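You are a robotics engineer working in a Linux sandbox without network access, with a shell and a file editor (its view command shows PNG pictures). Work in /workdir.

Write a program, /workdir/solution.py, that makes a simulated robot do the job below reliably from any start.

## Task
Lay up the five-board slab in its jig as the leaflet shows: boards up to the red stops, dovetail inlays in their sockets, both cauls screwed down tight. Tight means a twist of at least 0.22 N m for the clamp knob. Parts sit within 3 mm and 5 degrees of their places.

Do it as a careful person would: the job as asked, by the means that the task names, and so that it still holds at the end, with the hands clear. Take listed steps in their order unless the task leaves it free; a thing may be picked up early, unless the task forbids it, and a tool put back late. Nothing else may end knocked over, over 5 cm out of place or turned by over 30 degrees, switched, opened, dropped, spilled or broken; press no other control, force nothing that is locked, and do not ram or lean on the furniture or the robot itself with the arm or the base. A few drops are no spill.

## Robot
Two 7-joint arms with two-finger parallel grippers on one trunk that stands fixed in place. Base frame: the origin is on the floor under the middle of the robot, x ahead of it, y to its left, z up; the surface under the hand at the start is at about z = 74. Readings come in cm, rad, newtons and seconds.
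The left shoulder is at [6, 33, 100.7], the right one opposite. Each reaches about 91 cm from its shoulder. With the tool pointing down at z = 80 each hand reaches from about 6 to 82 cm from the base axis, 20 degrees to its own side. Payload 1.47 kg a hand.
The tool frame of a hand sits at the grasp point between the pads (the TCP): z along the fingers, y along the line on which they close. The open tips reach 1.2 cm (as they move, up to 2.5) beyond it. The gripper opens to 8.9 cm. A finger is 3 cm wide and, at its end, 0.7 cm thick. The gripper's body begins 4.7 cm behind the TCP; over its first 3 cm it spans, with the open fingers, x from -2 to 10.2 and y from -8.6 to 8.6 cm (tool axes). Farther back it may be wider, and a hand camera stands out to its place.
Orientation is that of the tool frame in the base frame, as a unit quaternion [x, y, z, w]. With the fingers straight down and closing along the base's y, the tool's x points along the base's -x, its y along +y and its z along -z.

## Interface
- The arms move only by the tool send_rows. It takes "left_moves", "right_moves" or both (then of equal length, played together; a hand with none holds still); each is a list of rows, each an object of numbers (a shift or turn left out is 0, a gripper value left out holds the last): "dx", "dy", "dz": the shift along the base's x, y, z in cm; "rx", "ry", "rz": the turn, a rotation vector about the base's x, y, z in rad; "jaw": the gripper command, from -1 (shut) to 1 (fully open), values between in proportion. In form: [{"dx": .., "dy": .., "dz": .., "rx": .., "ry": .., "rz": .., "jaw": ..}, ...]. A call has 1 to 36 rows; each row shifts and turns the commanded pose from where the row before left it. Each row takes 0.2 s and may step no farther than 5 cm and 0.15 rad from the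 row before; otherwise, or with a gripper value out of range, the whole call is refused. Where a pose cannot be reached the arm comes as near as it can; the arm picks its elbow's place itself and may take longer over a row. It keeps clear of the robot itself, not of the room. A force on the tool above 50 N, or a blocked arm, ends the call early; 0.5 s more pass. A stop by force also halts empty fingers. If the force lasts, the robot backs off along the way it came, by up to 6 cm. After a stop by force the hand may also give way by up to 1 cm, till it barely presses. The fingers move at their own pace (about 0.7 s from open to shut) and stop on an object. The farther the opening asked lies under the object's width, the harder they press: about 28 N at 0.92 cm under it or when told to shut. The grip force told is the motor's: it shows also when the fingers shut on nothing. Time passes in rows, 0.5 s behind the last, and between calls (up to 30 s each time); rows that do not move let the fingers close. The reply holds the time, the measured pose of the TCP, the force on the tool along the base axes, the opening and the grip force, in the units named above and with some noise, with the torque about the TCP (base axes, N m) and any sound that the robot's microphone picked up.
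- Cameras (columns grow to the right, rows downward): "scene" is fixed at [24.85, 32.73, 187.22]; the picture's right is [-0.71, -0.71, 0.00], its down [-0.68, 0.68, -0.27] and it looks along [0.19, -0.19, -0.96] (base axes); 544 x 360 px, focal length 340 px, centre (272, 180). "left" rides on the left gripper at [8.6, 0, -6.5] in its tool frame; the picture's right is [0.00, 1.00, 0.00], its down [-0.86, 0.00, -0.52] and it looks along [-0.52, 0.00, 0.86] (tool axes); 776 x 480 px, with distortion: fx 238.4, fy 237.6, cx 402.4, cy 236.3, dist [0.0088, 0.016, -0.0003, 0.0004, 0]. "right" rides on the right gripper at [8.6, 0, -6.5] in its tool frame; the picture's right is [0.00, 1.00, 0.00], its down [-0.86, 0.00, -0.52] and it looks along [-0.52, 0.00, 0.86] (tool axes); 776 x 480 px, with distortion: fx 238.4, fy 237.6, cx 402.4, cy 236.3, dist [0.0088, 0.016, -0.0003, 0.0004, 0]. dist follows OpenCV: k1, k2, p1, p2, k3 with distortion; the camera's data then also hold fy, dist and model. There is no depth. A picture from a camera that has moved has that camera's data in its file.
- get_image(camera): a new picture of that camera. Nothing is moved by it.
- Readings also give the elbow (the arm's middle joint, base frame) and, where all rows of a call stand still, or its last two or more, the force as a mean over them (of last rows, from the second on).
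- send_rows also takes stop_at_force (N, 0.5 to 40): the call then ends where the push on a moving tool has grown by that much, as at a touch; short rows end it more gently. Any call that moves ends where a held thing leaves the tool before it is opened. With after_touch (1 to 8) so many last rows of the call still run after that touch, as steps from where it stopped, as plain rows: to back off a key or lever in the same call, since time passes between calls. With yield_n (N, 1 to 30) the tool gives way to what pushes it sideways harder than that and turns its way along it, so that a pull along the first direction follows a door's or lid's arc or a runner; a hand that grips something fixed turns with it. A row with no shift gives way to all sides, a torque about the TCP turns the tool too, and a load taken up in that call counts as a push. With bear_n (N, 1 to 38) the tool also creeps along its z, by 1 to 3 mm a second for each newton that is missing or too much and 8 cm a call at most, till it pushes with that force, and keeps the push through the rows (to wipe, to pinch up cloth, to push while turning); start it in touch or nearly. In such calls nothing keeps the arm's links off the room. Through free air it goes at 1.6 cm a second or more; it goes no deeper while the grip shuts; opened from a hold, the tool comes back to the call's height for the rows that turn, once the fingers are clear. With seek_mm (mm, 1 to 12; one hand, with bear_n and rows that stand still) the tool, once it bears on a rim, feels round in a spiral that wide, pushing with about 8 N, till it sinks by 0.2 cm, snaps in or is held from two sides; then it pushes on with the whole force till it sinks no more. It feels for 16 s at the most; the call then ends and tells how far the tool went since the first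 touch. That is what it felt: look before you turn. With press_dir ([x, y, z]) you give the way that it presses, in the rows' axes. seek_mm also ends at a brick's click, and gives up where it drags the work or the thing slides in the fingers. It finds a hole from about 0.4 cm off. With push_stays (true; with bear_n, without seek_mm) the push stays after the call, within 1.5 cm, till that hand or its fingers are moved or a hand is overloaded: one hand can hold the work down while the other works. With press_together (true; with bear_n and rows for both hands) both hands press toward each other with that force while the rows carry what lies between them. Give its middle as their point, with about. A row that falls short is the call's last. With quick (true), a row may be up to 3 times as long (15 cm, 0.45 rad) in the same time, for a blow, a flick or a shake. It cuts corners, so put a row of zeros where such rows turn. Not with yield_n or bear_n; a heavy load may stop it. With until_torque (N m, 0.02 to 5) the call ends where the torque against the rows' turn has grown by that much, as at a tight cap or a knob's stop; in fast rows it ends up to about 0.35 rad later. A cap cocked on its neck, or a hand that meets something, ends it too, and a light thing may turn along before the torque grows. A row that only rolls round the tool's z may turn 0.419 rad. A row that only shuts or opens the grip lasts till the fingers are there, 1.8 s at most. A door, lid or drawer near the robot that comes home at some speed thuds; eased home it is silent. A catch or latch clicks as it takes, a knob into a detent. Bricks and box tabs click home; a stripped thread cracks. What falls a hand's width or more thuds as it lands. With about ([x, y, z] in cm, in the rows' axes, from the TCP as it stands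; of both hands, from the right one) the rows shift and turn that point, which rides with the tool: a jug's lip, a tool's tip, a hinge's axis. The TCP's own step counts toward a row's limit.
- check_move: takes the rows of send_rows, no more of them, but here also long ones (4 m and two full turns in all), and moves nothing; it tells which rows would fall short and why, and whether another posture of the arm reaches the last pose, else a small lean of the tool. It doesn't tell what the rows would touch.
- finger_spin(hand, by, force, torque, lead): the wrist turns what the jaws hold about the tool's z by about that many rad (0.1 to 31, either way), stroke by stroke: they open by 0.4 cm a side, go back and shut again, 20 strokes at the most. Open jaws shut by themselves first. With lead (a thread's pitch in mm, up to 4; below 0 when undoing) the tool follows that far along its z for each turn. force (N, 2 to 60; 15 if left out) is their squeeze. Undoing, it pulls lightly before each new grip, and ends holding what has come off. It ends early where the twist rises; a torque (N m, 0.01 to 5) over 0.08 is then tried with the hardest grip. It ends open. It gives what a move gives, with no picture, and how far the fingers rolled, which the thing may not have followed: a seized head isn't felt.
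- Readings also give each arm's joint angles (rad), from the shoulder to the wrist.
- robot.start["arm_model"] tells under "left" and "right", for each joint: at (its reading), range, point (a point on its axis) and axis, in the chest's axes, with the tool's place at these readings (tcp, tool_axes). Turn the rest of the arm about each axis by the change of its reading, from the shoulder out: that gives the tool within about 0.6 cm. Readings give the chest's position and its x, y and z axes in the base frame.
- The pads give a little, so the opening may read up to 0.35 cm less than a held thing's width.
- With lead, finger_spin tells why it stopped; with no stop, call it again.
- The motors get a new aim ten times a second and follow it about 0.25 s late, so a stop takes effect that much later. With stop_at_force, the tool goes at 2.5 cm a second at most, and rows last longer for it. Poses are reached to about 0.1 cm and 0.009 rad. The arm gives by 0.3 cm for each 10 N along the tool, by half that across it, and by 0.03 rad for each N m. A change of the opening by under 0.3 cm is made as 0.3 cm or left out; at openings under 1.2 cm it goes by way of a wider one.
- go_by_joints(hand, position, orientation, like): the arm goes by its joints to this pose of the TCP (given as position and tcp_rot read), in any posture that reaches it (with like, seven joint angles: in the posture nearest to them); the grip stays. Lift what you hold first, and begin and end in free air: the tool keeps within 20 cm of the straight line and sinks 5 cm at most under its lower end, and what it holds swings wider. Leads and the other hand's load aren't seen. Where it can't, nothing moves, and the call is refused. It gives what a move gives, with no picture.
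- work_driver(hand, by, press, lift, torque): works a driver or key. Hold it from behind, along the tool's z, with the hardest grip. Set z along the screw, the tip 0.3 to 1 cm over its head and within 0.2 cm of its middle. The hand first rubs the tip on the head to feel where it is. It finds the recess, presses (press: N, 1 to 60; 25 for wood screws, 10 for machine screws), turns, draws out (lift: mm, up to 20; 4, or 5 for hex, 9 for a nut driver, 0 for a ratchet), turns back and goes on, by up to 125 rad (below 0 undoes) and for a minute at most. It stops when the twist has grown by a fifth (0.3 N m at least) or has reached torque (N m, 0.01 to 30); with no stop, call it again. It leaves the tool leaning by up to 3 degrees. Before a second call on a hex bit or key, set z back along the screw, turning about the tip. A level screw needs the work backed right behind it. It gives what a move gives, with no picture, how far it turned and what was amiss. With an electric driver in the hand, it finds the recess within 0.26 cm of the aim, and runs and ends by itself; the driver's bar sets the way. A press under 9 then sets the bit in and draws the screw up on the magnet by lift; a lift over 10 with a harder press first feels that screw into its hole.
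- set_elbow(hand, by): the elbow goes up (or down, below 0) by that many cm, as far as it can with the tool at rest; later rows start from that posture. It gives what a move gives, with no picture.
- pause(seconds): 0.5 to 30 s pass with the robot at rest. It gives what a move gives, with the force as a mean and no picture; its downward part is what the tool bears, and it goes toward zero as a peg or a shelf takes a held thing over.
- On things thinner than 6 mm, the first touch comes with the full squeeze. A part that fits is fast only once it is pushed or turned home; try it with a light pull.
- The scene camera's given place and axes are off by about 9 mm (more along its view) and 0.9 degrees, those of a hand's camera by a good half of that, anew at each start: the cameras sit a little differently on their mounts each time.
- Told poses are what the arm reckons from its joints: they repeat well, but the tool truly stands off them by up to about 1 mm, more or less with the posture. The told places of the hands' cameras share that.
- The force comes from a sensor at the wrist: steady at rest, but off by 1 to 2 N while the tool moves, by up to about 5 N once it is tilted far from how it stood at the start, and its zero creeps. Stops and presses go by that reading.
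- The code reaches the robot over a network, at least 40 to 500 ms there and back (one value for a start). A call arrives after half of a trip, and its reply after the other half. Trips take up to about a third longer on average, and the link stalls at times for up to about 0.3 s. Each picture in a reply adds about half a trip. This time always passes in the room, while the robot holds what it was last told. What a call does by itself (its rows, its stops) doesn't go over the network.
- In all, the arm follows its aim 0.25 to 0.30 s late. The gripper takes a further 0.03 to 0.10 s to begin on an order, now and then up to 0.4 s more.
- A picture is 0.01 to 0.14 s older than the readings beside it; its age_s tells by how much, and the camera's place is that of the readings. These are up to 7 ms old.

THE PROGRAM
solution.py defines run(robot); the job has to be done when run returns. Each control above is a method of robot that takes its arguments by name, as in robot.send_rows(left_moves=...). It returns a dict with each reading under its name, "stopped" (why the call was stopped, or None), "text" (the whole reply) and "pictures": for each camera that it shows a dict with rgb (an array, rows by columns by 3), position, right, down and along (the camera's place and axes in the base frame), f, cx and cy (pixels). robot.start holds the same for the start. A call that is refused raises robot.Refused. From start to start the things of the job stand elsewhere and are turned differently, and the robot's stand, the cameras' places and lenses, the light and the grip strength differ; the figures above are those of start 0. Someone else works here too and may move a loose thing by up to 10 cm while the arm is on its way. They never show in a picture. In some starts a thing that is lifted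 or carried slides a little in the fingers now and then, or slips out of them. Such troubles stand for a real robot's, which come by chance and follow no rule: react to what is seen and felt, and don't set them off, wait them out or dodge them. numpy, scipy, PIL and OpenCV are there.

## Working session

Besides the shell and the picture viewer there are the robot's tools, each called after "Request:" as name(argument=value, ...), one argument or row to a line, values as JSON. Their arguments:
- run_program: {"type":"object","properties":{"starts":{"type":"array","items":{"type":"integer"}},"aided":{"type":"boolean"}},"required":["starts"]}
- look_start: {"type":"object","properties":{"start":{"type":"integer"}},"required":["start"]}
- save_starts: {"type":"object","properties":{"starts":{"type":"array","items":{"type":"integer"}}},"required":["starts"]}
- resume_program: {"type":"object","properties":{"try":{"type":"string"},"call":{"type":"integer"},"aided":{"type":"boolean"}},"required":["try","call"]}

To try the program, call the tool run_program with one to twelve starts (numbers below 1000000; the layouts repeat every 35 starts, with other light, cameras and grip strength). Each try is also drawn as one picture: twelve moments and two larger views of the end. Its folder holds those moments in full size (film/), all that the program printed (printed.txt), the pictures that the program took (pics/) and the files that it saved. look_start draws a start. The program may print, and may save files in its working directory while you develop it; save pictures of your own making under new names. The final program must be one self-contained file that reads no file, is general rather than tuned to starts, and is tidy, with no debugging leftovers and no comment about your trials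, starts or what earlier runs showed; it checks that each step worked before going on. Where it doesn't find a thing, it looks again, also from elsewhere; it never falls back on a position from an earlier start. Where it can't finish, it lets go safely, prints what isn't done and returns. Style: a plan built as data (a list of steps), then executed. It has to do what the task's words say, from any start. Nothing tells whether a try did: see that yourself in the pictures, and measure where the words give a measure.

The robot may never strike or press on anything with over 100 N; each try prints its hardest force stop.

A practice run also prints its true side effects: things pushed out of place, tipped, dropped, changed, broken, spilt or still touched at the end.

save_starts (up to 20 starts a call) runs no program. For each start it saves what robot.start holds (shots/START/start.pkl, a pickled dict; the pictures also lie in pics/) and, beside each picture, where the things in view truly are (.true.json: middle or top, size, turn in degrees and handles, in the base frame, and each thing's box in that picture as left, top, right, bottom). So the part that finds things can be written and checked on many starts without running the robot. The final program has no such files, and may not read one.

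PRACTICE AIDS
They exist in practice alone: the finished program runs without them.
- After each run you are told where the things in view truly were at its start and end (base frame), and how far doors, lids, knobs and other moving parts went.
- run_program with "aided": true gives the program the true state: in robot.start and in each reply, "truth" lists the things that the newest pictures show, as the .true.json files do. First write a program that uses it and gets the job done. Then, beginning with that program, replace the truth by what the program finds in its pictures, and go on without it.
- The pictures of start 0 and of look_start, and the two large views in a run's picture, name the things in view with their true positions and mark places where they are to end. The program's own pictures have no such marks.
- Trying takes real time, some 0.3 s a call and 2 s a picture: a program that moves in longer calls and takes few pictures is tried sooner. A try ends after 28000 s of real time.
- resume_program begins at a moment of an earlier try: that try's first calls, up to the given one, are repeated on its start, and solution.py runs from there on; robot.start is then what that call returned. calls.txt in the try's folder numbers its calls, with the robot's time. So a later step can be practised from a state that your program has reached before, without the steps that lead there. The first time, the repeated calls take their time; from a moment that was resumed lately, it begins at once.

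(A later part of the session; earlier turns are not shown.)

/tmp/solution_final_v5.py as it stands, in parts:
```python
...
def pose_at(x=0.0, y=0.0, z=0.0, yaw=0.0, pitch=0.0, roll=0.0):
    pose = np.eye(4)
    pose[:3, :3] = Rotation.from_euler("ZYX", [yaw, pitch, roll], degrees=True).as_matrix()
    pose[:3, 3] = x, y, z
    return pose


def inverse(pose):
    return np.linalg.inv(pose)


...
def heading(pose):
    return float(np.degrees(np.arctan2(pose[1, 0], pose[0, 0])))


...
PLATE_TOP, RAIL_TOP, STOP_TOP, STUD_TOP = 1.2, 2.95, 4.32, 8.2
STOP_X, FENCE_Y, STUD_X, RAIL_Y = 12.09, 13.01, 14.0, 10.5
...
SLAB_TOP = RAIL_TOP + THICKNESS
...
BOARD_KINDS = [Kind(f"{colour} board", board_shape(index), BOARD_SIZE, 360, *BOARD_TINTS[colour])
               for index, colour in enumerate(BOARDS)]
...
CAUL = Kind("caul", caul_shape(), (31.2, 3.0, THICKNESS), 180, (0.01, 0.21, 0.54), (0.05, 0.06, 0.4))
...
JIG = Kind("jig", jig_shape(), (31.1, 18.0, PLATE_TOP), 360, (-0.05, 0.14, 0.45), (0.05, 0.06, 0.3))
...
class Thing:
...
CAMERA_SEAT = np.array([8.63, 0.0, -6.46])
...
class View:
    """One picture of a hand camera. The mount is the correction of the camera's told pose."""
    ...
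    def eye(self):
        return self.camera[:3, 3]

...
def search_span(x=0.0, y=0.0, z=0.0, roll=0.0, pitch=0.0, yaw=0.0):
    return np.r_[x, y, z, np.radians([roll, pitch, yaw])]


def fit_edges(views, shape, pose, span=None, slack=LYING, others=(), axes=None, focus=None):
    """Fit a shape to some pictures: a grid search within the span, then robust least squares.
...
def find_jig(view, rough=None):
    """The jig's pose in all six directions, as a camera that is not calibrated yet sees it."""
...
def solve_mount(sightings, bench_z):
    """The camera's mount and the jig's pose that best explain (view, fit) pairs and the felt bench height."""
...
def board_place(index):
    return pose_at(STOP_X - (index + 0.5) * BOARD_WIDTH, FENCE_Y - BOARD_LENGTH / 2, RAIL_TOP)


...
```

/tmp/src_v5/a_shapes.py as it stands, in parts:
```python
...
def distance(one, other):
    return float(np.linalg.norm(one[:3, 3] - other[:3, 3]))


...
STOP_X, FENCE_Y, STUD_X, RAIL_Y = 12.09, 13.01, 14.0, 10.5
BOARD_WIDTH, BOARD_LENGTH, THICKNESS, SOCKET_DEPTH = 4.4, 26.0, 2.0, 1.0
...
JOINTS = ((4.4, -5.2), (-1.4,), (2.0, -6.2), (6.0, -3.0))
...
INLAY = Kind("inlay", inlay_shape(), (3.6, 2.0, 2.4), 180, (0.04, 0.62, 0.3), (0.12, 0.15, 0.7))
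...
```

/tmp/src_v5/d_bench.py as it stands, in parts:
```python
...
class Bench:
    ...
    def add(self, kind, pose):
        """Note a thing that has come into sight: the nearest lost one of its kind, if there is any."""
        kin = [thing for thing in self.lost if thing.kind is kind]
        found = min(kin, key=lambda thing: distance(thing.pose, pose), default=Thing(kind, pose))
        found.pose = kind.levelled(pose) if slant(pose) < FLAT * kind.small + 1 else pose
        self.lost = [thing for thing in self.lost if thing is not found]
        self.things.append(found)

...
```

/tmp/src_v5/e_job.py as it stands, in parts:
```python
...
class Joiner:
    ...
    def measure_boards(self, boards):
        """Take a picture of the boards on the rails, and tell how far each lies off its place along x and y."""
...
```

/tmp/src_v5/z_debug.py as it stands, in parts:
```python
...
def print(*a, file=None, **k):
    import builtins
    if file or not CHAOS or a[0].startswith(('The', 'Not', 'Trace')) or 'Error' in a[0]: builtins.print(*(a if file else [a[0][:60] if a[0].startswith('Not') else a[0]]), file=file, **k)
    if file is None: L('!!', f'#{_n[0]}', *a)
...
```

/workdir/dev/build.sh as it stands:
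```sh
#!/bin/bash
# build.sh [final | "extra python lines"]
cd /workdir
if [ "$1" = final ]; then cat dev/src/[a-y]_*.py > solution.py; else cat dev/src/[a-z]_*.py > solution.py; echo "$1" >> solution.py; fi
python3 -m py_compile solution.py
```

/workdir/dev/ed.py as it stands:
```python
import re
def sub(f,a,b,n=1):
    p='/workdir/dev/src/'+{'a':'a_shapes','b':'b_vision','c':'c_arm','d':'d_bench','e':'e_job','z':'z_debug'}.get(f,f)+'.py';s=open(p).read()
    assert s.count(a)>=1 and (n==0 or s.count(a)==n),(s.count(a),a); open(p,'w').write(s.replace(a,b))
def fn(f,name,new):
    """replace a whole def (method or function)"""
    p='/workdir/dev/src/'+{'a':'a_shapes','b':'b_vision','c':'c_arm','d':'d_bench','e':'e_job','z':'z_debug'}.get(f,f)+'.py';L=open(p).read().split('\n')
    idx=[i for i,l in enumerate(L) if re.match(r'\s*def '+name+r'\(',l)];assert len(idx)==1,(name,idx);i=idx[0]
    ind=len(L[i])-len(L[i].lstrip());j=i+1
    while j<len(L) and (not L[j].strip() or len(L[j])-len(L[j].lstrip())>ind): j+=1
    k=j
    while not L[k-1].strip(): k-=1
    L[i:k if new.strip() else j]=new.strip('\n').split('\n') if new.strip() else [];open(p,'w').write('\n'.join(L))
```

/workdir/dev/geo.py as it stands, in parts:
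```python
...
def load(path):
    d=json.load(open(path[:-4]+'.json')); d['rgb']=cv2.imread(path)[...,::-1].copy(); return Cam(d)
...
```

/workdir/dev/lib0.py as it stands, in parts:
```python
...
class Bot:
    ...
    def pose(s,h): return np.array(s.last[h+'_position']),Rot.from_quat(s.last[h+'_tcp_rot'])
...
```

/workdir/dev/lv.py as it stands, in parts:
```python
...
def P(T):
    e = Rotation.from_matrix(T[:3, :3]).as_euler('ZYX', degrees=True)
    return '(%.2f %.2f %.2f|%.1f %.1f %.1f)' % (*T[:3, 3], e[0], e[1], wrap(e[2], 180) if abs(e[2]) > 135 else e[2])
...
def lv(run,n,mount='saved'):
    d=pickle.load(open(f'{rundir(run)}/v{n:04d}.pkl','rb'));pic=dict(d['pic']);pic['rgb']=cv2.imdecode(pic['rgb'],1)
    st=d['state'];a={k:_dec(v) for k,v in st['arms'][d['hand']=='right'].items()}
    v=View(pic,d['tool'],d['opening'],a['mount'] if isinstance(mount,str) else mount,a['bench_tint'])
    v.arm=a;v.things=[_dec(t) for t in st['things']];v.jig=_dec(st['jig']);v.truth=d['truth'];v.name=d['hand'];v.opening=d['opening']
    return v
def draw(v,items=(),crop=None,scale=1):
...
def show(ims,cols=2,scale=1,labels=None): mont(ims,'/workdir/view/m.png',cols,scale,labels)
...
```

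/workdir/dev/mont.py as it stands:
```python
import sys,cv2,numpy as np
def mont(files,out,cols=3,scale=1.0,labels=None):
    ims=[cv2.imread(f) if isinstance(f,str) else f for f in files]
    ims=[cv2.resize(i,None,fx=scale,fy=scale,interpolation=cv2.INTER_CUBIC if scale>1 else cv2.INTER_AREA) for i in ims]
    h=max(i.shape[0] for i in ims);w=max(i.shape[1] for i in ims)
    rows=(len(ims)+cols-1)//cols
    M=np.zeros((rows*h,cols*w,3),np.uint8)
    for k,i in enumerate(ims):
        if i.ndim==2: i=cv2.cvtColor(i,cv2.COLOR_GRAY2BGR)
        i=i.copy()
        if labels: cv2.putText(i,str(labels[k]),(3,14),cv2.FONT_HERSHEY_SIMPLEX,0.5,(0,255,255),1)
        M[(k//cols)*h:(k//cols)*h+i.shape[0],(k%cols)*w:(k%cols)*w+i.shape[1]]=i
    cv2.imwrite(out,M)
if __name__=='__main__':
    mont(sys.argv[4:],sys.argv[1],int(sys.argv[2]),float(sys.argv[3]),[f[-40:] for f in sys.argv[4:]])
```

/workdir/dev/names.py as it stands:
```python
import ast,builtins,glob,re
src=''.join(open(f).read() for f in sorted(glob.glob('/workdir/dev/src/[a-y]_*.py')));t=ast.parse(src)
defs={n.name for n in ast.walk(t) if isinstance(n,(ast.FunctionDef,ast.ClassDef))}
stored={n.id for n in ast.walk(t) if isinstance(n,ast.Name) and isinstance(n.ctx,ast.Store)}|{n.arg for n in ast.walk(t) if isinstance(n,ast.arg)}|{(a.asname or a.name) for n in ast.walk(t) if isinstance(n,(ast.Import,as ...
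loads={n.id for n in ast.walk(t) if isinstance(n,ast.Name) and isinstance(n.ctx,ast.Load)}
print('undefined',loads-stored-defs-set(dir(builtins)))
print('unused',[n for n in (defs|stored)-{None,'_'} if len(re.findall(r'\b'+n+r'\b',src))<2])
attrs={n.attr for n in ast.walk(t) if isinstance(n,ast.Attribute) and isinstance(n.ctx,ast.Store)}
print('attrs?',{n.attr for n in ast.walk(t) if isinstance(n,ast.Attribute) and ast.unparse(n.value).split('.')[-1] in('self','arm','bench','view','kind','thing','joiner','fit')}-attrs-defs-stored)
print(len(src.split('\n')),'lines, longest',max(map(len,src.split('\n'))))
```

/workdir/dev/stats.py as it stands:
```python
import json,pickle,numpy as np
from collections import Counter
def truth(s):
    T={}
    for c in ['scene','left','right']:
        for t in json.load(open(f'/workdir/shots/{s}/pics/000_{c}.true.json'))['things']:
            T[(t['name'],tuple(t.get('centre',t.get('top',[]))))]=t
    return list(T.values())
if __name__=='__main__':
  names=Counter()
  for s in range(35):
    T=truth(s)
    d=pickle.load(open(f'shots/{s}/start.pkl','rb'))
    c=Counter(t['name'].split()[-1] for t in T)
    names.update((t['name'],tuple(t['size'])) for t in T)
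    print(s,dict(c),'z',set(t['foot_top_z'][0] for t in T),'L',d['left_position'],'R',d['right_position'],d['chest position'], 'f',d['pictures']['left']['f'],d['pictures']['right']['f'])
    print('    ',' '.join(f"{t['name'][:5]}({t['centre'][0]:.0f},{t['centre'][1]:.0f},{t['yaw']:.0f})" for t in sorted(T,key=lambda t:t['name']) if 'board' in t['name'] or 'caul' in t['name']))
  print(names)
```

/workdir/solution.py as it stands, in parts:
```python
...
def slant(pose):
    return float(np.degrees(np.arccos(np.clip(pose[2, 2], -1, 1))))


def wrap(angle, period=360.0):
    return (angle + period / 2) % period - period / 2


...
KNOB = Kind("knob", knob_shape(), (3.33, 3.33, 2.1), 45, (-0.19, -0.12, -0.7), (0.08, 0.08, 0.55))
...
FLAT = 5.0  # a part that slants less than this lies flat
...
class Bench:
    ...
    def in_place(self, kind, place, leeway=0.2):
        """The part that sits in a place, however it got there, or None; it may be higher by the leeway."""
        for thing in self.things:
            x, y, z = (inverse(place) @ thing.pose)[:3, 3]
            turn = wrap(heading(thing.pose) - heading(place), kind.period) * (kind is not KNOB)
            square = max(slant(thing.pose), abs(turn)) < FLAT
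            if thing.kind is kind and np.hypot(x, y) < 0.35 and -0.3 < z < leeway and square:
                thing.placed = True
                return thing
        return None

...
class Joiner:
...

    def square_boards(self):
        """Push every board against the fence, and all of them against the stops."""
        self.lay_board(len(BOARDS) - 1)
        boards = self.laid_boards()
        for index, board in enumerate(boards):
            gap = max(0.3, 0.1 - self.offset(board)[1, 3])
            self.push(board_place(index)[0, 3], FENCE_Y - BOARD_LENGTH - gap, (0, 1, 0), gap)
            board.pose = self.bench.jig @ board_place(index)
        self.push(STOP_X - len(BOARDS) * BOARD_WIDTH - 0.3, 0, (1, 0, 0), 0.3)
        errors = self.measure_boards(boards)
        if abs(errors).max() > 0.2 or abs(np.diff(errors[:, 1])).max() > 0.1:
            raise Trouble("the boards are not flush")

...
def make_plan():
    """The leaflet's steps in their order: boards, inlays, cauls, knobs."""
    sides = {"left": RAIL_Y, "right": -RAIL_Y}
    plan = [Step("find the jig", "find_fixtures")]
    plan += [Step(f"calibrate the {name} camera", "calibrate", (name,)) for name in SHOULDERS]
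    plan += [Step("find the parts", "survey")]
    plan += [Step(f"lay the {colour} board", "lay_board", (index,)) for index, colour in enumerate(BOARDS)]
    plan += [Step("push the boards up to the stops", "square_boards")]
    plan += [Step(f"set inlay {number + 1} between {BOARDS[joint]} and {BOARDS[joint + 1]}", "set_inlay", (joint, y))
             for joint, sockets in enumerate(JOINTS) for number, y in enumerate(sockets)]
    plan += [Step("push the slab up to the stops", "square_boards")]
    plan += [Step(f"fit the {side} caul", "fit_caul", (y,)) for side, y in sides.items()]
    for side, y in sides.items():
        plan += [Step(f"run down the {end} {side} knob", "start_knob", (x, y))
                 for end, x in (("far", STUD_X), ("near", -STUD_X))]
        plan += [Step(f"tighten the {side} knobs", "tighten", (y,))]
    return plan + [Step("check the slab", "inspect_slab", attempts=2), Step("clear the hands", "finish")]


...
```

```bash
cd /workdir && cat runs/024_start103/pics/739_left.json; echo; sed -n '/^class View/,/def project/p' dev/src/b_vision.py; sed -n '/^def solve_mount/,/^def /p' dev/src/b_vision.py; sed -n '/def picture/,/^    def /p' dev/src/c_arm.py; sed -n '/def find_fixtures/,/def calibrate/p' dev/src/e_job.py
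```

```text
{"position": [69.66, 15.47, 96.24], "right": [-0.7133, -0.7009, -0.0002], "down": [-0.6872, 0.6992, 0.1975], "along": [-0.1383, 0.1409, -0.9803], "f": 238.4, "cx": 402.4, "cy": 236.3, "fy": 237.6, "dist": [0.0088, 0.016, -0.0003, 0.0004, 0], "model": "radial", "age_s": 0.04}
class View:
    """One picture of a hand camera. The mount is the correction of the camera's told pose."""

    def __init__(self, picture, tool, opening, mount, bench_tint):
        self.rgb = np.asarray(picture["rgb"], np.float32)
        self.focal = np.array([picture["f"], picture["fy"]])
        self.centre = np.array([picture["cx"], picture["cy"]])
        self.distortion = picture["dist"]
        self.told = pose_at(*picture["position"])
        axes = np.transpose([picture["right"], picture["down"], picture["along"]])
        self.told[:3, :3] = Rotation.from_matrix(axes).as_matrix()
        self.tool, self.hand, self.bench_tint = tool, hand_shape(round(opening, 1)), bench_tint
        self.camera = self.told if mount is None else self.told @ mount
        self.hand_margin = 0.9 if mount is None else 0.15

    @property
    def eye(self):
        return self.camera[:3, 3]

    def project(self, points):
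def solve_mount(sightings, bench_z):
    """The camera's mount and the jig's pose that best explain (view, fit) pairs and the felt bench height."""
    def misfit(unknowns):
        mount, jig = twisted(np.eye(4), unknowns[:6]), twisted(level_jig, np.r_[unknowns[6:9], 0, 0, unknowns[9]])
        errors = [scale @ twist_between(fit.pose, view.camera @ inverse(view.told @ mount) @ jig)
                  for (view, fit), scale in zip(sightings, scales)]
        return np.r_[np.concatenate(errors), (jig[2, 3] - bench_z) / 0.02, unknowns[:6] / FREE]

    first = sightings[0][1].pose
    level_jig = pose_at(*first[:2, 3], bench_z, heading(first))
    scales = [np.linalg.cholesky(np.linalg.inv(np.linalg.inv(fit.information) + np.diag(ARM_ERROR ** 2))).T
              for _, fit in sightings]
    solution = least_squares(misfit, np.zeros(10), loss="soft_l1", f_scale=2, x_scale=np.r_[FREE, 1, 1, 1, 0.1])
    jig = twisted(level_jig, np.r_[solution.x[6:9], 0, 0, solution.x[9]])
    return twisted(np.eye(4), solution.x[:6]), jig, float(np.sqrt(np.mean(solution.fun ** 2)))


    def picture(self):
        self.send([{}])
        picture = self.link.call("get_image", camera=self.name)["pictures"][self.name]
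        return View(picture, self.tool, self.opening, self.mount, self.bench_tint)


    def find_fixtures(self):
        """Find the jig and the leaflet's stand, roughly, from high up."""
        for x, y in product((44, 36), (14, 26, 2)):
            self.go(self.left, tool_pose([x, y, BENCH_Z + 38], 90))
            view = self.left.picture()
            fit = find_jig(view)
            if not fit:
                continue
            jig = Thing(JIG, pose_at(*fit.pose[:2, 3], BENCH_Z, heading(fit.pose)))
            view.camera = jig.pose @ inverse(fit.pose) @ view.camera
            view.bench_tint = view.common_tints(jig.pose[:3, 3], 19, [jig])[0]
            leaflet = find_leaflet(view, jig.pose)
            if leaflet:
                self.bench.jig, self.bench.things = jig.pose, [jig, Thing(LEAFLET, leaflet.pose)]
                return
        raise Trouble("the jig and its leaflet are not in sight")

    def calibrate(self, name):
```

```bash
cd /workdir
cat > /tmp/off.py <<'E'
exec(open('/workdir/dev/lv.py').read())
import json
from PIL import Image
CAM=np.eye(4);CAM[:3,3]=CAMERA_SEAT;CAM[:3,:3]=Rotation.from_matrix(np.transpose([[0,1,0],[-.857,0,-.515],[-.515,0,.857]])).as_matrix()
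def pv(run,name,mount=None,opening=8.88,tint=None):
    p=json.load(open(f'{run}/pics/{name}.json'));p['rgb']=np.array(Image.open(f'{run}/pics/{name}.png').convert('RGB'))
    v=View(p,np.eye(4),opening,mount,tint);v.tool=v.told@inverse(CAM);return v
def calib(run):
    names=sorted((os.path.basename(f)[:-4] for f in glob.glob(run+'/pics/*.png')),key=lambda n:int(n.split('_')[0]))[3:]
    L=[n for n in names if 'left' in n];R=[n for n in names if 'right' in n]
    jig=find_jig(pv(run,L[0])).pose;jig=pose_at(*jig[:2,3],74,heading(jig));out={}
    for side,ns in (('left',L[1:4]),('right',R[:3])):
        vs=[pv(run,n) for n in ns]
        m,jig,mis=solve_mount([(v,find_jig(v,jig)) for v in vs],74.0);out[side]=m;print(side,P(jig),P(m),round(mis,2))
    return out,jig,names
if __name__=='__main__':
    run='runs/024_start103';M,jig,names=calib(run)
    things=[Thing(k,jig@board_place(i)) for i,k in enumerate(BOARD_KINDS)]+[Thing(CAUL,jig@pose_at(0,y,SLAB_TOP)) for y in (RAIL_Y,-RAIL_Y)]
    for n,x,y in (('739_left',14,10.5),('814_right',-14,10.5),('892_left',14,10.5),('1058_right',14,-10.5)):
        v=pv(run,n,M[n.split('_')[1]],3.3);goal=jig@pose_at(x,y,STUD_TOP)
        fit=fit_edges([v],JIG.shape,jig,search_span(.3,.3,yaw=.5),others=things,focus=goal[:3,3])
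        print(n,round(fit.support,2),round(fit.seen,2),P(fit.pose@inverse(jig)@goal),P(goal))
E
OMP_NUM_THREADS=1 python3 /tmp/off.py
```

```text
left (55.48 5.12 74.00|0.2 0.0 0.0) (0.15 0.16 -0.06|-0.4 0.4 -0.2) 0.53
right (55.50 4.90 74.00|-0.6 0.0 0.0) (-0.04 -0.43 0.04|0.0 -0.3 0.4) 0.37
739_left 0.54 0.17 (69.55 15.70 82.20|0.2 0.0 -0.0) (69.61 15.26 82.20|-0.6 0.0 0.0)
814_right 0.65 0.3 (41.56 15.47 82.20|-0.6 0.0 0.0) (41.61 15.54 82.20|-0.6 0.0 0.0)
892_left 0.51 0.17 (69.58 15.60 82.20|0.1 0.0 -0.0) (69.61 15.26 82.20|-0.6 0.0 0.0)
1058_right 0.7 0.2 (69.55 -5.56 82.20|-0.5 -0.0 -0.0) (69.40 -5.74 82.20|-0.6 0.0 0.0)
```

```bash
cd /workdir; sed -n '/def nearest_arms/,/^    def /p' dev/src/e_job.py; sed -n '/    def turn(/,/def picture/p' dev/src/c_arm.py | head -70; cat dev/log.sh; ls -d runs/022*; dev/log.sh 022_start43 20 21 2>/dev/null | cut -c1-200 | sed -n '14,34p'
```

```text
    def nearest_arms(self, point):
        return sorted(self.arms, key=lambda arm: np.linalg.norm(point - arm.shoulder) + 15 * (arm in self.parked))

    def find_fixtures(self):
    def turn(self, angle, centre, rate, **options):
        """Turn the tool about the upright through a point, at a rate (rad a row); tell why it stopped early."""
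        if self.aim[2, 2] > -0.999:
            rate, options = min(rate, 0.14), {**options, "about": (centre - self.aim[:3, 3]).tolist()}
        else:
            centre = self.aim[:3, 3]
        count = int(np.ceil(abs(np.radians(angle)) / rate))
        stopped = self.send([{"rz": float(np.radians(angle)) / count}] * count, **options)
        if not stopped:
            self.aim = pose_at(*centre, angle) @ shifted(self.aim, -centre)
        return stopped

    def twist(self, centre):
        """The torque (N m) with which something resists a clockwise turn about the upright through a point."""
        return self.reading("wrist_torque")[2] + np.cross(self.tool[:3, 3] - centre, self.force)[2] / 100

    def jaws(self, opening):
        opening = min(opening, MAX_OPENING)
        if abs(opening - self.opening) > 0.15:
            self.send([{"jaw": 2 * opening / MAX_OPENING - 1}])

    @property
    def contortion(self):
        """How far the joints have wandered from the posture with the elbow up; from 1 on that matters."""
        joints = self.reading("joint angles")
        return max(abs(joints[0]) / 1.8, abs(joints[2]) / 1.6, abs(joints[4]) / 1.3, 0.7 * (joints[5] < 0))

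    def tidy(self):
        """Bring the elbow back up; the hand must be high above the bench."""
        out = self.tool[:3, 3] - self.shoulder
        like = [-self.side * np.arctan2(out[1], out[0]), 0, 0, self.reading("joint angles")[3], 0, 1,
                self.side * np.radians(self.posture(self.tool)[2])]
        self.link.call("go_by_joints", hand=self.name, position=self.reading("position"),
                       orientation=self.reading("tcp_rot"), like=[float(angle) for angle in like])
        self.aim = self.tool

    def picture(self):
#!/bin/bash
# log.sh run from_step to_step  (full)   |  log.sh run s (summary)
d=$(ls -d /workdir/runs/$1* | head -1)
if [ "$2" = s ]; then grep -v '^  #' $d/log.txt | grep -v '^    fit' | grep -v 'fit_near' | grep -v 'detect [a-z ]* $' | cut -c1-${3:-200}
elif [ "$2" = c ]; then awk -v a=$3 -v b=$4 '/^  #/{n=substr($1,2)+0} n>=a&&n<=b' $d/log.txt | grep -v 'fit_near' | grep -v 'detect [a-z ]* $' | sed 's/ q [-0-9. ]*/ /; s/send_r //; s/ t[0-9.]* / /' | cut -c1-${5:-170}
else awk -v a=$2 -v b=$3 '/^== STEP/{n=$3} n>=a&&n<=b' $d/log.txt | grep -v 'fit_near' | grep -v 'detect [a-z ]* $' | sed 's/ q [-0-9. ]*/ /; s/send_r //; s/ t[0-9.]* / /' | cut -c1-170; fi
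runs/022_start36
runs/022_start40
runs/022_start43
runs/022_start44
runs/022_start46
runs/022_start47
runs/022_start52
runs/022_start55
runs/022_start60
runs/022_start64
runs/022_start65
runs/022_start69
  #490 l 1 (47.89 -24.43 76.95|-81.9 -10.2 0.0) F [0.24, 0.16, 0.02] Tz -0.01 w 3.33 
  #491 l 11 stop_at=12 (47.86 -24.43 81.47|-81.9 -10.3 0.0) F [0.2, 0.2, -0.4] Tz -0.02 w 3.33 
 > pick left knob (47.87 -24.76 74.04|7.9 0.0 0.0) grip (0.00 0.28 2.93|-90.0 -10.0 0.0) exact True load (-0.20 -0.00 2.93|-90.0 0.0 10.2)
  #492 l 30 (50.05 29.91 86.91|-45.2 -10.1 -0.3) F [0.2, 0.1, -0.3] Tz -0.02 w 3.33 
  #493 l 1 (50.05 29.88 86.92|-45.2 -10.2 -0.3) F [0.07, 0.12, -0.4] Tz -0.01 w 3.33 
  #494 PIC left
    fit inspect_load seen 0.73 sup 0.79 [0.01 0.01 0.01] [ 0. -0. -0.]
 > inspect_load (-0.20 -0.00 2.93|-90.0 0.0 10.2)
  #495 l 5 (54.23 25.65 86.86|-45.3 -10.5 -0.1) F [0.3, 0.1, -0.4] Tz -0.01 w 3.33 
    fit aim_at_studs seen 0.16 sup 0.66 [0.08 0.07 0.  ] [-0.   0.   0.2]
  #496 l 4 (54.26 25.77 85.41|-44.9 -10.2 0.2) F [0.2, 0.4, -0.1] Tz -0.02 w 3.33 
  #497 l 1 (54.27 25.78 85.45|-44.9 -10.3 0.3) F [0.3, 0.4, -0.3] Tz -0.02 w 3.33 
  #498 l 1 (54.28 25.80 85.54|-45.3 -10.4 -0.1) F [0.2, 0.3, -0.4] Tz -0.02 w 3.33 
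  #499 l 1 (54.35 25.75 85.73|-45.3 -10.4 -0.1) F [0.2, 0.2, -0.4] Tz -0.02 w 3.33 
  #500 l 7 (54.28 25.71 84.68|-44.8 -10.2 -0.1) F [-0.6, -2.0, -2.3] Tz -0.04 w 3.33 
  #501 l 1 (54.34 25.77 84.74|-44.8 -10.2 -0.1) F [0.16, -0.02, -0.45] Tz -0.02 w 4.56 
  #502 l 5 (54.31 25.75 89.23|-44.8 -10.2 -0.1) F [0.3, 0.3, -0.2] Tz -0.02 w 4.56 
 > release knob in jig (14.02 10.59 7.73|45.4 0.1 -0.1)
  #503 l 26 (54.55 25.49 89.31|135.2 0.1 0.1) F [0.4, 0.5, 0.0] Tz -0.01 w 4.56 
  #504 l 6 (54.57 25.50 84.73|135.1 0.2 0.2) F [0.3, 0.4, 0.0] Tz -0.01 w 4.56 
  #505 l 1 (54.54 25.49 84.73|135.1 0.2 0.2) F [0.02, 0.07, 0.23] Tz 0.0 w 3.33 
```

```bash
cd /workdir && cat > /tmp/kn.py <<'E'
import re,glob,sys,numpy as np
for d in sorted(glob.glob(f'/workdir/runs/{sys.argv[1]}*')):
    step=0;out=[];cur=None;last='?'
    for l in open(d+'/log.txt'):
        if l.startswith('== STEP'):
            step=int(l.split()[2]);cur=None
            if step in(22,25): cur={'n':'T','arms':set(),'F':0};out.append(cur)
        if step<20 or step>25: continue
        m=re.match(r'\s+#\d+ .*?send_r ([lr]) .*F \[([^\]]*)\].* w ([\d.]+)',l)
        if m:
            last=m[1]
            if cur is not None and abs(float(m[3])-3.33)<.2:
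                F=np.array(eval(m[2]));cur['arms'].add(m[1]);cur['F']=max(cur['F'],np.hypot(*F[:2]))
        m=re.match(r' > release knob in jig \(([-\d.]+) ([-\d.]+) ([-\d.]+)',l)
        if m and float(m[3])>6:
            x,y=float(m[1]),float(m[2]);cur={'n':f'{last}{np.hypot(abs(x)-14,abs(y)-10.5):.2f}','arms':set(),'F':0};out.append(cur)
    print(d[-8:],' | '.join(f"{c['n']}>{''.join(sorted(c['arms']))} {c['F']:.0f}N" for c in out))
E
python3 /tmp/kn.py 022;python3 /tmp/kn.py 019
```

```text
_start36 l0.02>l 4N | r0.05>l 8N | T>l 6N | r0.04>r 3N | r0.04>r 5N | T>r 4N
_start40 l0.12>l 4N | r0.17>l 7N | T>l 6N | r0.03>l 4N | r0.11>r 5N | T>lr 5N
_start43 l0.09>l 3N | l0.04>l 8N | T>l 3N | r0.15>r 3N | r0.09>l 5N | T>lr 5N
_start44 l0.14>l 9N | r0.04>r 6N | T>lr 4N | r0.01>r 3N | r0.04>r 5N | T>lr 3N
_start46 r0.08>l 4N | r0.04>r 3N | T>lr 6N | r0.05>r 5N | r0.05>r 5N | T>r 4N
_start47 l0.23>l 6N | r0.12>r 3N | T>lr 5N | r0.14>r 6N | r0.06>r 3N | T>r 3N
_start52 l0.12>l 5N | r0.04>r 2N | T>lr 4N | r0.05>r 4N | r0.09>r 3N | T>r 4N
_start55 l0.23>l 6N | r0.07>l 6N | T>l 4N | r0.04>l 6N | r0.02>r 5N | T>lr 6N
_start60 l0.04>l 3N | r0.13>r 7N | T>lr 6N | r0.03>r 2N | r0.07>r 7N | T>r 4N
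_start64 l0.27>l 9N | r0.01>l 6N | T>l 9N | r0.07>l 7N | r0.06>r 4N | T>lr 5N
_start65 l0.19>l 5N | r0.04>r 6N | T>lr 4N | r0.18>r 6N | r0.07>r 5N | T>r 3N
_start69 l0.20>l 3N | r0.08>l 4N | T>l 5N | l0.17>l 6N | r0.04>r 3N | T>lr 4N
_start24 r0.08>l 4N | r0.01>r 5N | T>lr 4N | r0.05>r 6N | r0.02>l 2N | T>lr 4N
_start26 r0.04>r 3N | r0.05>l 4N | T>lr 4N | r0.04>l 3N
_start27 
9_start3 l0.02>l 4N | r0.10>r 3N | T>lr 2N | r0.10>r 4N | r0.07>r 3N | T>r 4N
_start32 r0.21>l 4N | r0.05>r 3N | T>lr 4N | r0.23>r 4N | r0.12>r 3N | T>r 5N
9_start8 l0.26>l 3N | l0.15> 0N
```

```bash
cd /workdir && grep -h "measure_boards" runs/022*/log.txt | grep '^ >' | head -3; python3 - <<'E'
import re,glob,numpy as np
for d in sorted(glob.glob('/workdir/runs/022*')):
    t=open(d+'/log.txt').read();o=[]
    for s in (9,17):
        for blk in re.findall(r'== STEP %d .*?(?=== STEP)'%s,t,re.S):
            for m in re.findall(r' > measure_boards(.*?\]\])',blk,re.S):
                e=np.array([float(x) for x in re.findall(r'-?\d+\.\d*',m)]).reshape(-1,2)
                o.append('%d: x%.2f y%.2f d%.2f'%(s,abs(e[:,0]).max(),abs(e[:,1]).max(),abs(np.diff(e[:,1])).max()))
    print(d[-7:],' | '.join(o))
E
ls runs/024_start98/pics | grep png | sort -n | tr '\n' ' ' | sed 's/.png//g'
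```

```text
 > measure_boards [[-0.04, -0.41]]
 > measure_boards [[-0.07, -0.41], [-0.05, -0.45]]
 > measure_boards [[-0.06, -0.41], [-0.05, -0.45], [-0.02, -0.42]]
start36 9: x0.06 y0.01 d0.01 | 17: x0.05 y0.02 d0.03
start40 9: x0.08 y0.03 d0.02 | 17: x0.08 y0.02 d0.01
start43 9: x0.08 y0.02 d0.01 | 17: x0.09 y0.03 d0.01
start44 9: x0.04 y0.04 d0.03 | 17: x0.04 y0.07 d0.05
start46 9: x0.09 y0.01 d0.01 | 17: x0.06 y0.02 d0.01
start47 9: x0.05 y0.03 d0.03 | 17: x0.06 y0.05 d0.07
start52 9: x0.04 y0.03 d0.01 | 17: x0.06 y0.05 d0.04
start55 9: x0.04 y0.04 d0.03 | 17: x0.08 y0.01 d0.01
start60 9: x0.08 y0.01 d0.01 | 17: x0.07 y0.01 d0.01
start64 9: x0.04 y0.02 d0.01 | 17: x0.09 y0.03 d0.04
start65 9: x0.05 y0.04 d0.03 | 17: x0.06 y0.08 d0.02
start69 9: x0.11 y0.04 d0.03 | 17: x0.07 y0.05 d0.05
000_left 000_right 000_scene 005_left 009_left 013_left 017_left 031_right 035_right 039_right 053_left 060_right 064_right 070_left 074_left 077_left 081_left 086_left 092_left 096_left 111_left 115_left 119_left 128_left 132_left 135_left 139_left 143_left 149_left 152_left 167_left 170_left 175_left 180_left 184_left 198_left 202_left 206_left 211_left 215_left 229_left 232_left 236_left 242_left 245_left 259_left 291_right 295_left 301_left 307_left 317_left 321_right 325_right 332_right 343_right 347_right 352_right 358_right 373_right 377_right 381_right 387_right 408_right 412_right 416_right 423_right 435_right 439_right 444_right 450_right 464_right 475_right 483_right 494_right 499_right 503_right 514_right 518_right 525_right 534_right 562_right 595_right 626_right 632_left 636_left 641_left 644_left 649_left 654_left 659_right 663_right 669_right 672_right 677_right 682_right 687_left 691_left 697_left 754_right 758_right 764_right 911_right 915_right 921_right 943_right 1030_right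 1034_right 1040_right 1177_right 
```

```bash
cd /workdir && cat > /tmp/off2.py <<'E'
__name__='x'
exec(open('/tmp/off.py').read())
run='runs/024_start98';M,jig0,names=calib(run)
ims=[]
for n in ('291_right','562_right','595_right','626_right'):
    boards=[Thing(k,jig0@board_place(i)) for i,k in enumerate(BOARD_KINDS)]
    inl=[] if n[0]=='2' else [Thing(INLAY,jig0@pose_at(STOP_X-(j+1)*BOARD_WIDTH,y+FENCE_Y-BOARD_LENGTH/2,SLAB_TOP-SOCKET_DEPTH)) for j,s in enumerate(JOINTS) for y in s]
    v=pv(run,n,M['right'],6.0)
    jig=fit_edges([v],JIG.shape,jig0,search_span(.3,.3,yaw=.5),others=boards+inl).pose
    print(n,P(jig));it=[]
    for i,b in enumerate(boards):
        f=fit_edges([v],b.kind.shape,jig@inverse(jig0)@b.pose,search_span(.6,.9,yaw=1.5),others=[Thing(JIG,jig0)]+[t for t in boards+inl if t is not b])
        print('   ',round(f.support,2),P(inverse(jig@board_place(i))@f.pose));it.append((b.kind.shape,f.pose))
    ims.append(draw(v,it))
show(ims)
E
sed -i "s/^__name__='x'/SKIP=1/" /tmp/off2.py; sed -i "s/^if __name__=='__main__':/if 'SKIP' not in globals():/" /tmp/off.py; cp /tmp/off.py dev/off.py; OMP_NUM_THREADS=1 python3 /tmp/off2.py
```

```text
left (55.28 10.04 74.00|-0.1 0.0 0.0) (0.42 0.48 0.34|0.1 0.2 -0.2) 0.73
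right (55.41 10.13 74.00|0.2 0.0 0.0) (0.01 0.24 -0.28|-0.3 0.6 -0.1) 0.51
291_right (55.37 10.16 74.00|0.2 -0.0 0.0)
    0.72 (-0.02 -0.02 -0.01|0.1 -0.0 -0.0)
    0.75 (-0.03 -0.01 -0.01|0.1 0.0 -0.0)
    0.95 (0.03 -0.01 0.01|0.1 -0.0 0.0)
    0.85 (0.05 -0.02 0.00|0.2 -0.0 -0.0)
    0.87 (0.05 -0.04 0.01|0.1 0.0 -0.0)
562_right (55.37 10.18 74.00|0.2 -0.0 0.0)
    0.67 (-0.06 -0.07 0.02|0.2 -0.0 0.0)
    0.72 (-0.06 -0.12 0.00|0.2 0.0 -0.0)
    0.86 (0.00 -0.06 0.01|0.2 -0.0 0.0)
    0.82 (0.03 -0.04 0.00|0.3 -0.0 -0.0)
    0.79 (0.03 -0.07 0.02|0.2 0.0 0.0)
595_right (55.38 10.15 74.00|0.2 -0.0 0.0)
    0.64 (-0.06 -0.08 0.02|0.2 -0.0 0.0)
    0.74 (-0.05 -0.09 -0.00|0.2 0.0 -0.0)
    0.85 (0.01 -0.04 0.01|0.1 -0.0 0.0)
    0.82 (0.04 -0.03 0.00|0.3 0.0 -0.0)
    0.79 (0.03 -0.05 0.02|0.2 0.0 0.0)
626_right (55.41 10.16 74.00|0.2 -0.0 0.0)
    0.64 (-0.07 -0.05 0.01|0.2 -0.0 0.0)
    0.65 (-0.07 -0.10 0.00|0.3 0.0 -0.0)
    0.86 (0.01 -0.06 0.01|0.1 -0.0 0.0)
    0.86 (0.04 -0.02 0.01|0.3 0.0 -0.0)
    0.81 (0.03 -0.08 0.02|0.2 0.0 0.0)
```

View /workdir/view/m.png

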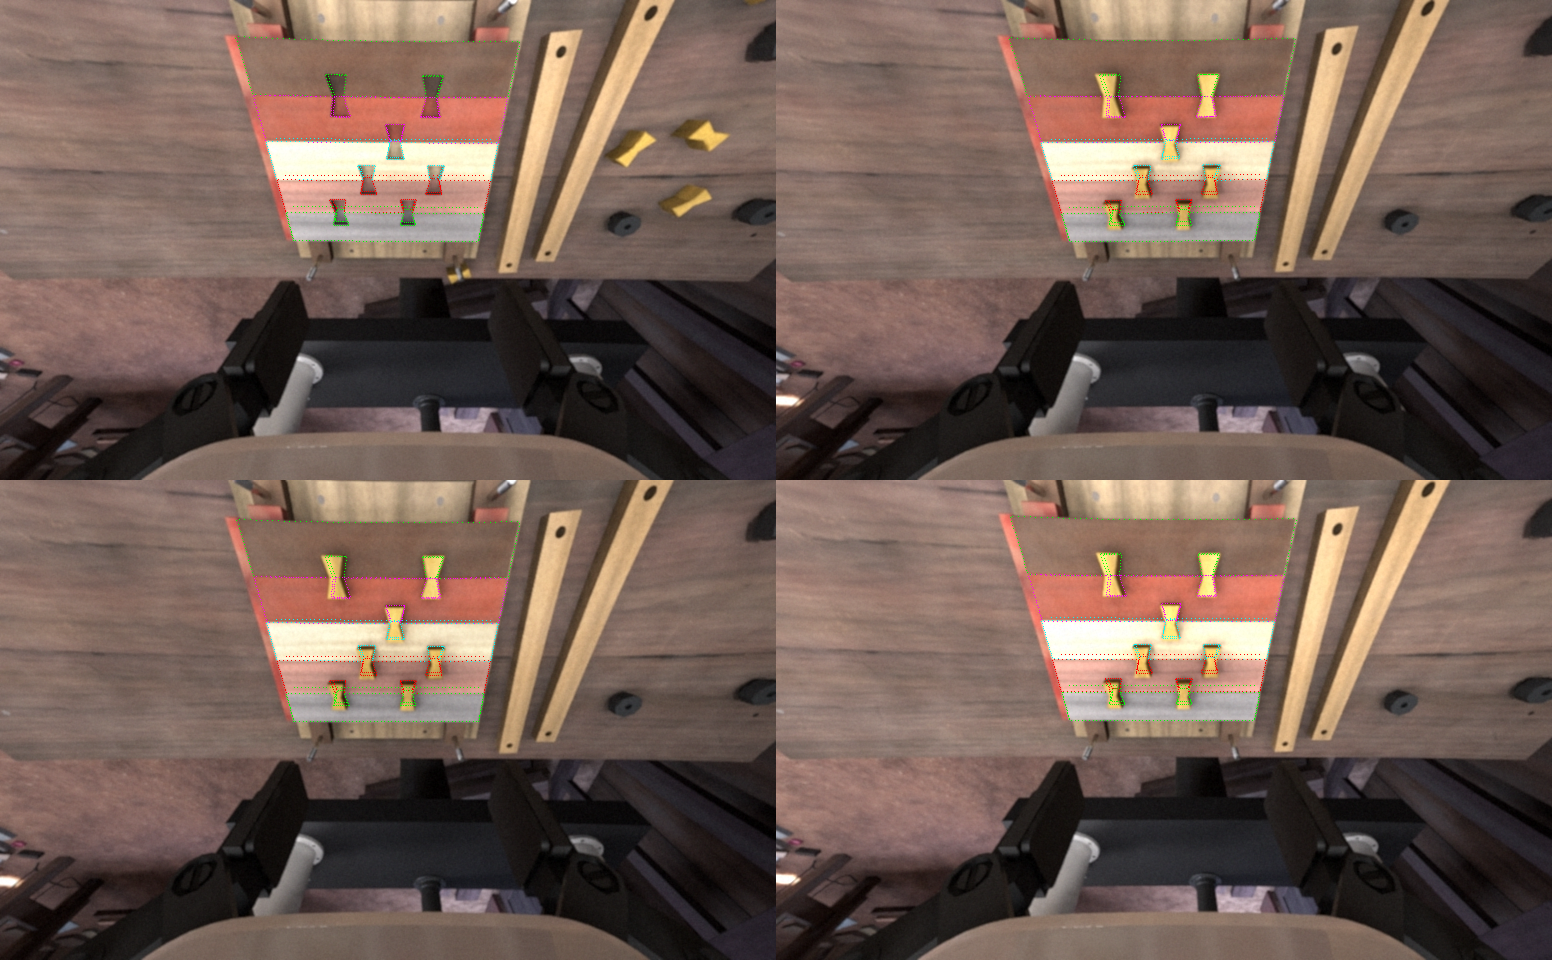

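```bash
cd /workdir && cat > /tmp/e1.py <<'E'
exec(open('/workdir/dev/ed.py').read())
sub('d','''        for thing in self.things:
            x, y, z = (inverse(place) @ thing.pose)[:3, 3]
            turn = wrap(heading(thing.pose) - heading(place), kind.period) * (kind is not KNOB)
            square = max(slant(thing.pose), abs(turn)) < FLAT
            if thing.kind is kind and np.hypot(x, y) < 0.35 and -0.3 < z < leeway and square:
''','''        reach = 1.1 if kind is KNOB else 0.5  # the two arms' reckonings of one spot differ by some millimetres
        for thing in self.things:
            x, y, z = (inverse(place) @ thing.pose)[:3, 3]
            turn = wrap(heading(thing.pose) - heading(place), kind.period) * (kind is not KNOB)
            square = max(slant(thing.pose), abs(turn)) < FLAT
            if thing.kind is kind and np.hypot(x, y) < reach and -0.3 < z < leeway and square:
''')
sub('e','''    def square_boards(self):
        """Push every board against the fence, and all of them against the stops."""
''','''    def square_boards(self, most_step):
        """Push every board against the fence and all against the stops; see that their ends are flush to a step."""
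''')
sub('e','''        if abs(errors).max() > 0.2 or abs(np.diff(errors[:, 1])).max() > 0.1:
''','''        if abs(errors).max() > 0.25 or abs(np.diff(errors[:, 1])).max() > most_step:
''')
sub('e','''"push the boards up to the stops", "square_boards")''','''"push the boards up to the stops", "square_boards", (0.1,))''')
sub('e','''"push the slab up to the stops", "square_boards")''','''"push the slab up to the stops", "square_boards", (0.25,))''')
E
python3 /tmp/e1.py; dev/build.sh final; python3 dev/names.py; diff /tmp/solution_final_v5.py solution.py; grep -n "search_span(0.3, 0.3" solution.py
```

```text
undefined set()
unused []
attrs? set()
1921 lines, longest 120
1057a1058
>         reach = 1.1 if kind is KNOB else 0.5  # the two arms' reckonings of one spot differ by some millimetres
1062c1063
<             if thing.kind is kind and np.hypot(x, y) < 0.35 and -0.3 < z < leeway and square:
---
>             if thing.kind is kind and np.hypot(x, y) < reach and -0.3 < z < leeway and square:
1676,1677c1677,1678
<     def square_boards(self):
<         """Push every board against the fence, and all of them against the stops."""
---
>     def square_boards(self, most_step):
>         """Push every board against the fence and all against the stops; see that their ends are flush to a step."""
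1686c1687
<         if abs(errors).max() > 0.2 or abs(np.diff(errors[:, 1])).max() > 0.1:
---
>         if abs(errors).max() > 0.25 or abs(np.diff(errors[:, 1])).max() > most_step:
1887c1888
<     plan += [Step("push the boards up to the stops", "square_boards")]
---
>     plan += [Step("push the boards up to the stops", "square_boards", (0.1,))]
1890c1891
<     plan += [Step("push the slab up to the stops", "square_boards")]
---
>     plan += [Step("push the slab up to the stops", "square_boards", (0.25,))]
644:        best = fit_edges([view], JIG.shape, best.pose, search_span(0.3, 0.3, 0.5), FREE)
1642:        jig = fit_edges([view], JIG.shape, bench.jig, search_span(0.3, 0.3, yaw=0.5), others=bench.things[1:]).pose
1758:        fit = fit_edges([view], JIG.shape, bench.jig, search_span(0.3, 0.3, yaw=0.5), others=[*bench.things[1:], load],
1830:            fit = fit_edges([view], part.kind.shape, part.pose, search_span(0.3, 0.3), others=bench.others(part))
```

```bash
cd /workdir && sed -n '/^def search_span/,/^def /p' dev/src/b_vision.py | head -20; cat > /tmp/off3.py <<'E'
SKIP=1
exec(open('/workdir/dev/off.py').read())
run='runs/024_start103';M,jig,names=calib(run)
rng=np.random.default_rng(0)
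for n,x,y in (('739_left',14,10.5),('814_right',-14,10.5),('892_left',14,10.5),('1058_right',14,-10.5)):
    v=pv(run,n,M[n.split('_')[1]],3.3)
    def f(j,span):
        things=[Thing(k,j@board_place(i)) for i,k in enumerate(BOARD_KINDS)]+[Thing(CAUL,j@pose_at(0,yy,SLAB_TOP)) for yy in (RAIL_Y,-RAIL_Y)]
        g=j@pose_at(x,y,STUD_TOP);fit=fit_edges([v],JIG.shape,j,span,others=things,focus=g[:3,3]);return fit.pose,fit.support
    ref=f(jig,search_span(.3,.3,yaw=.5))[0];s=pose_at(x,y,STUD_TOP)
    for sp in ((.3,.5),(.5,1.0)):
        rng=np.random.default_rng(0);e=[];t=time.time()
        for k in range(14):
            j=ref@pose_at(*rng.uniform(-.4,.4,2),0,rng.uniform(-1.1,1.1))
            e.append(distance(f(j,search_span(sp[0],sp[0],yaw=sp[1]))[0]@s,ref@s))
        print(n,sp,np.round(e,2),'%.2fs'%((time.time()-t)/14))
E
OMP_NUM_THREADS=1 python3 /tmp/off3.py
```

```text
def search_span(x=0.0, y=0.0, z=0.0, roll=0.0, pitch=0.0, yaw=0.0):
    return np.r_[x, y, z, np.radians([roll, pitch, yaw])]


def fit_edges(views, shape, pose, span=None, slack=LYING, others=(), axes=None, focus=None):
left (55.48 5.12 74.00|0.2 0.0 0.0) (0.15 0.16 -0.06|-0.4 0.4 -0.2) 0.53
right (55.50 4.90 74.00|-0.6 0.0 0.0) (-0.04 -0.43 0.04|0.0 -0.3 0.4) 0.37
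739_left (0.3, 0.5) [0.1  0.72 0.1  0.1  0.1  0.1  0.1  0.1  0.1  0.31 0.1  0.1  0.42 0.1 ] 0.02s
739_left (0.5, 1.0) [0.1 0.1 0.1 0.1 0.1 0.1 0.1 0.1 0.1 0.1 0.1 0.1 0.1 0.1] 0.02s
814_right (0.3, 0.5) [0.   0.   0.   0.01 0.   0.   0.   0.   0.   0.   0.   0.   0.   0.  ] 0.03s
814_right (0.5, 1.0) [0.   0.   0.   0.01 0.   0.   0.   0.   0.   0.   0.   0.   0.   0.  ] 0.03s
892_left (0.3, 0.5) [0.01 0.67 0.   0.52 0.   0.   0.   0.01 0.   0.16 0.01 0.01 0.   0.  ] 0.02s
892_left (0.5, 1.0) [0.11 0.   0.   0.   0.   0.   0.   0.01 0.   0.   0.01 0.   0.   0.  ] 0.02s
1058_right (0.3, 0.5) [0.24 0.01 0.01 0.01 0.01 0.01 0.24 0.01 0.01 0.4  0.   0.01 0.01 0.  ] 0.03s
1058_right (0.5, 1.0) [0.   0.01 0.01 0.01 0.01 0.01 0.   0.01 0.01 0.01 0.   0.01 0.01 0.  ] 0.03s
```

```bash
cd /workdir; sed -i 's/bench.jig, search_span(0.3, 0.3, yaw=0.5)/bench.jig, search_span(0.5, 0.5, yaw=1)/; s/part.pose, search_span(0.3, 0.3)/part.pose, search_span(0.5, 0.5)/' dev/src/e_job.py; dev/build.sh final; python3 dev/names.py; diff /tmp/solution_final_v5.py solution.py | grep '^>' ; cp solution.py /tmp/solution_final_v6.py; grep -n "square_boards" dev/dry.py dev/src/z_debug.py; OMP_NUM_THREADS=1 timeout 300 python3 dev/dry.py 0 0 33 9 2>&1 | tail -3
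```

```text
undefined set()
unused []
attrs? set()
1921 lines, longest 120
>         reach = 1.1 if kind is KNOB else 0.5  # the two arms' reckonings of one spot differ by some millimetres
>             if thing.kind is kind and np.hypot(x, y) < reach and -0.3 < z < leeway and square:
>         jig = fit_edges([view], JIG.shape, bench.jig, search_span(0.5, 0.5, yaw=1), others=bench.things[1:]).pose
>     def square_boards(self, most_step):
>         """Push every board against the fence and all against the stops; see that their ends are flush to a step."""
>         if abs(errors).max() > 0.25 or abs(np.diff(errors[:, 1])).max() > most_step:
>         fit = fit_edges([view], JIG.shape, bench.jig, search_span(0.5, 0.5, yaw=1), others=[*bench.things[1:], load],
>             fit = fit_edges([view], part.kind.shape, part.pose, search_span(0.5, 0.5), others=bench.others(part))
>     plan += [Step("push the boards up to the stops", "square_boards", (0.1,))]
>     plan += [Step("push the slab up to the stops", "square_boards", (0.25,))]
33 ok ri ri rk 9s
9 ok rp ri ri ri ri k24/45 11s
```

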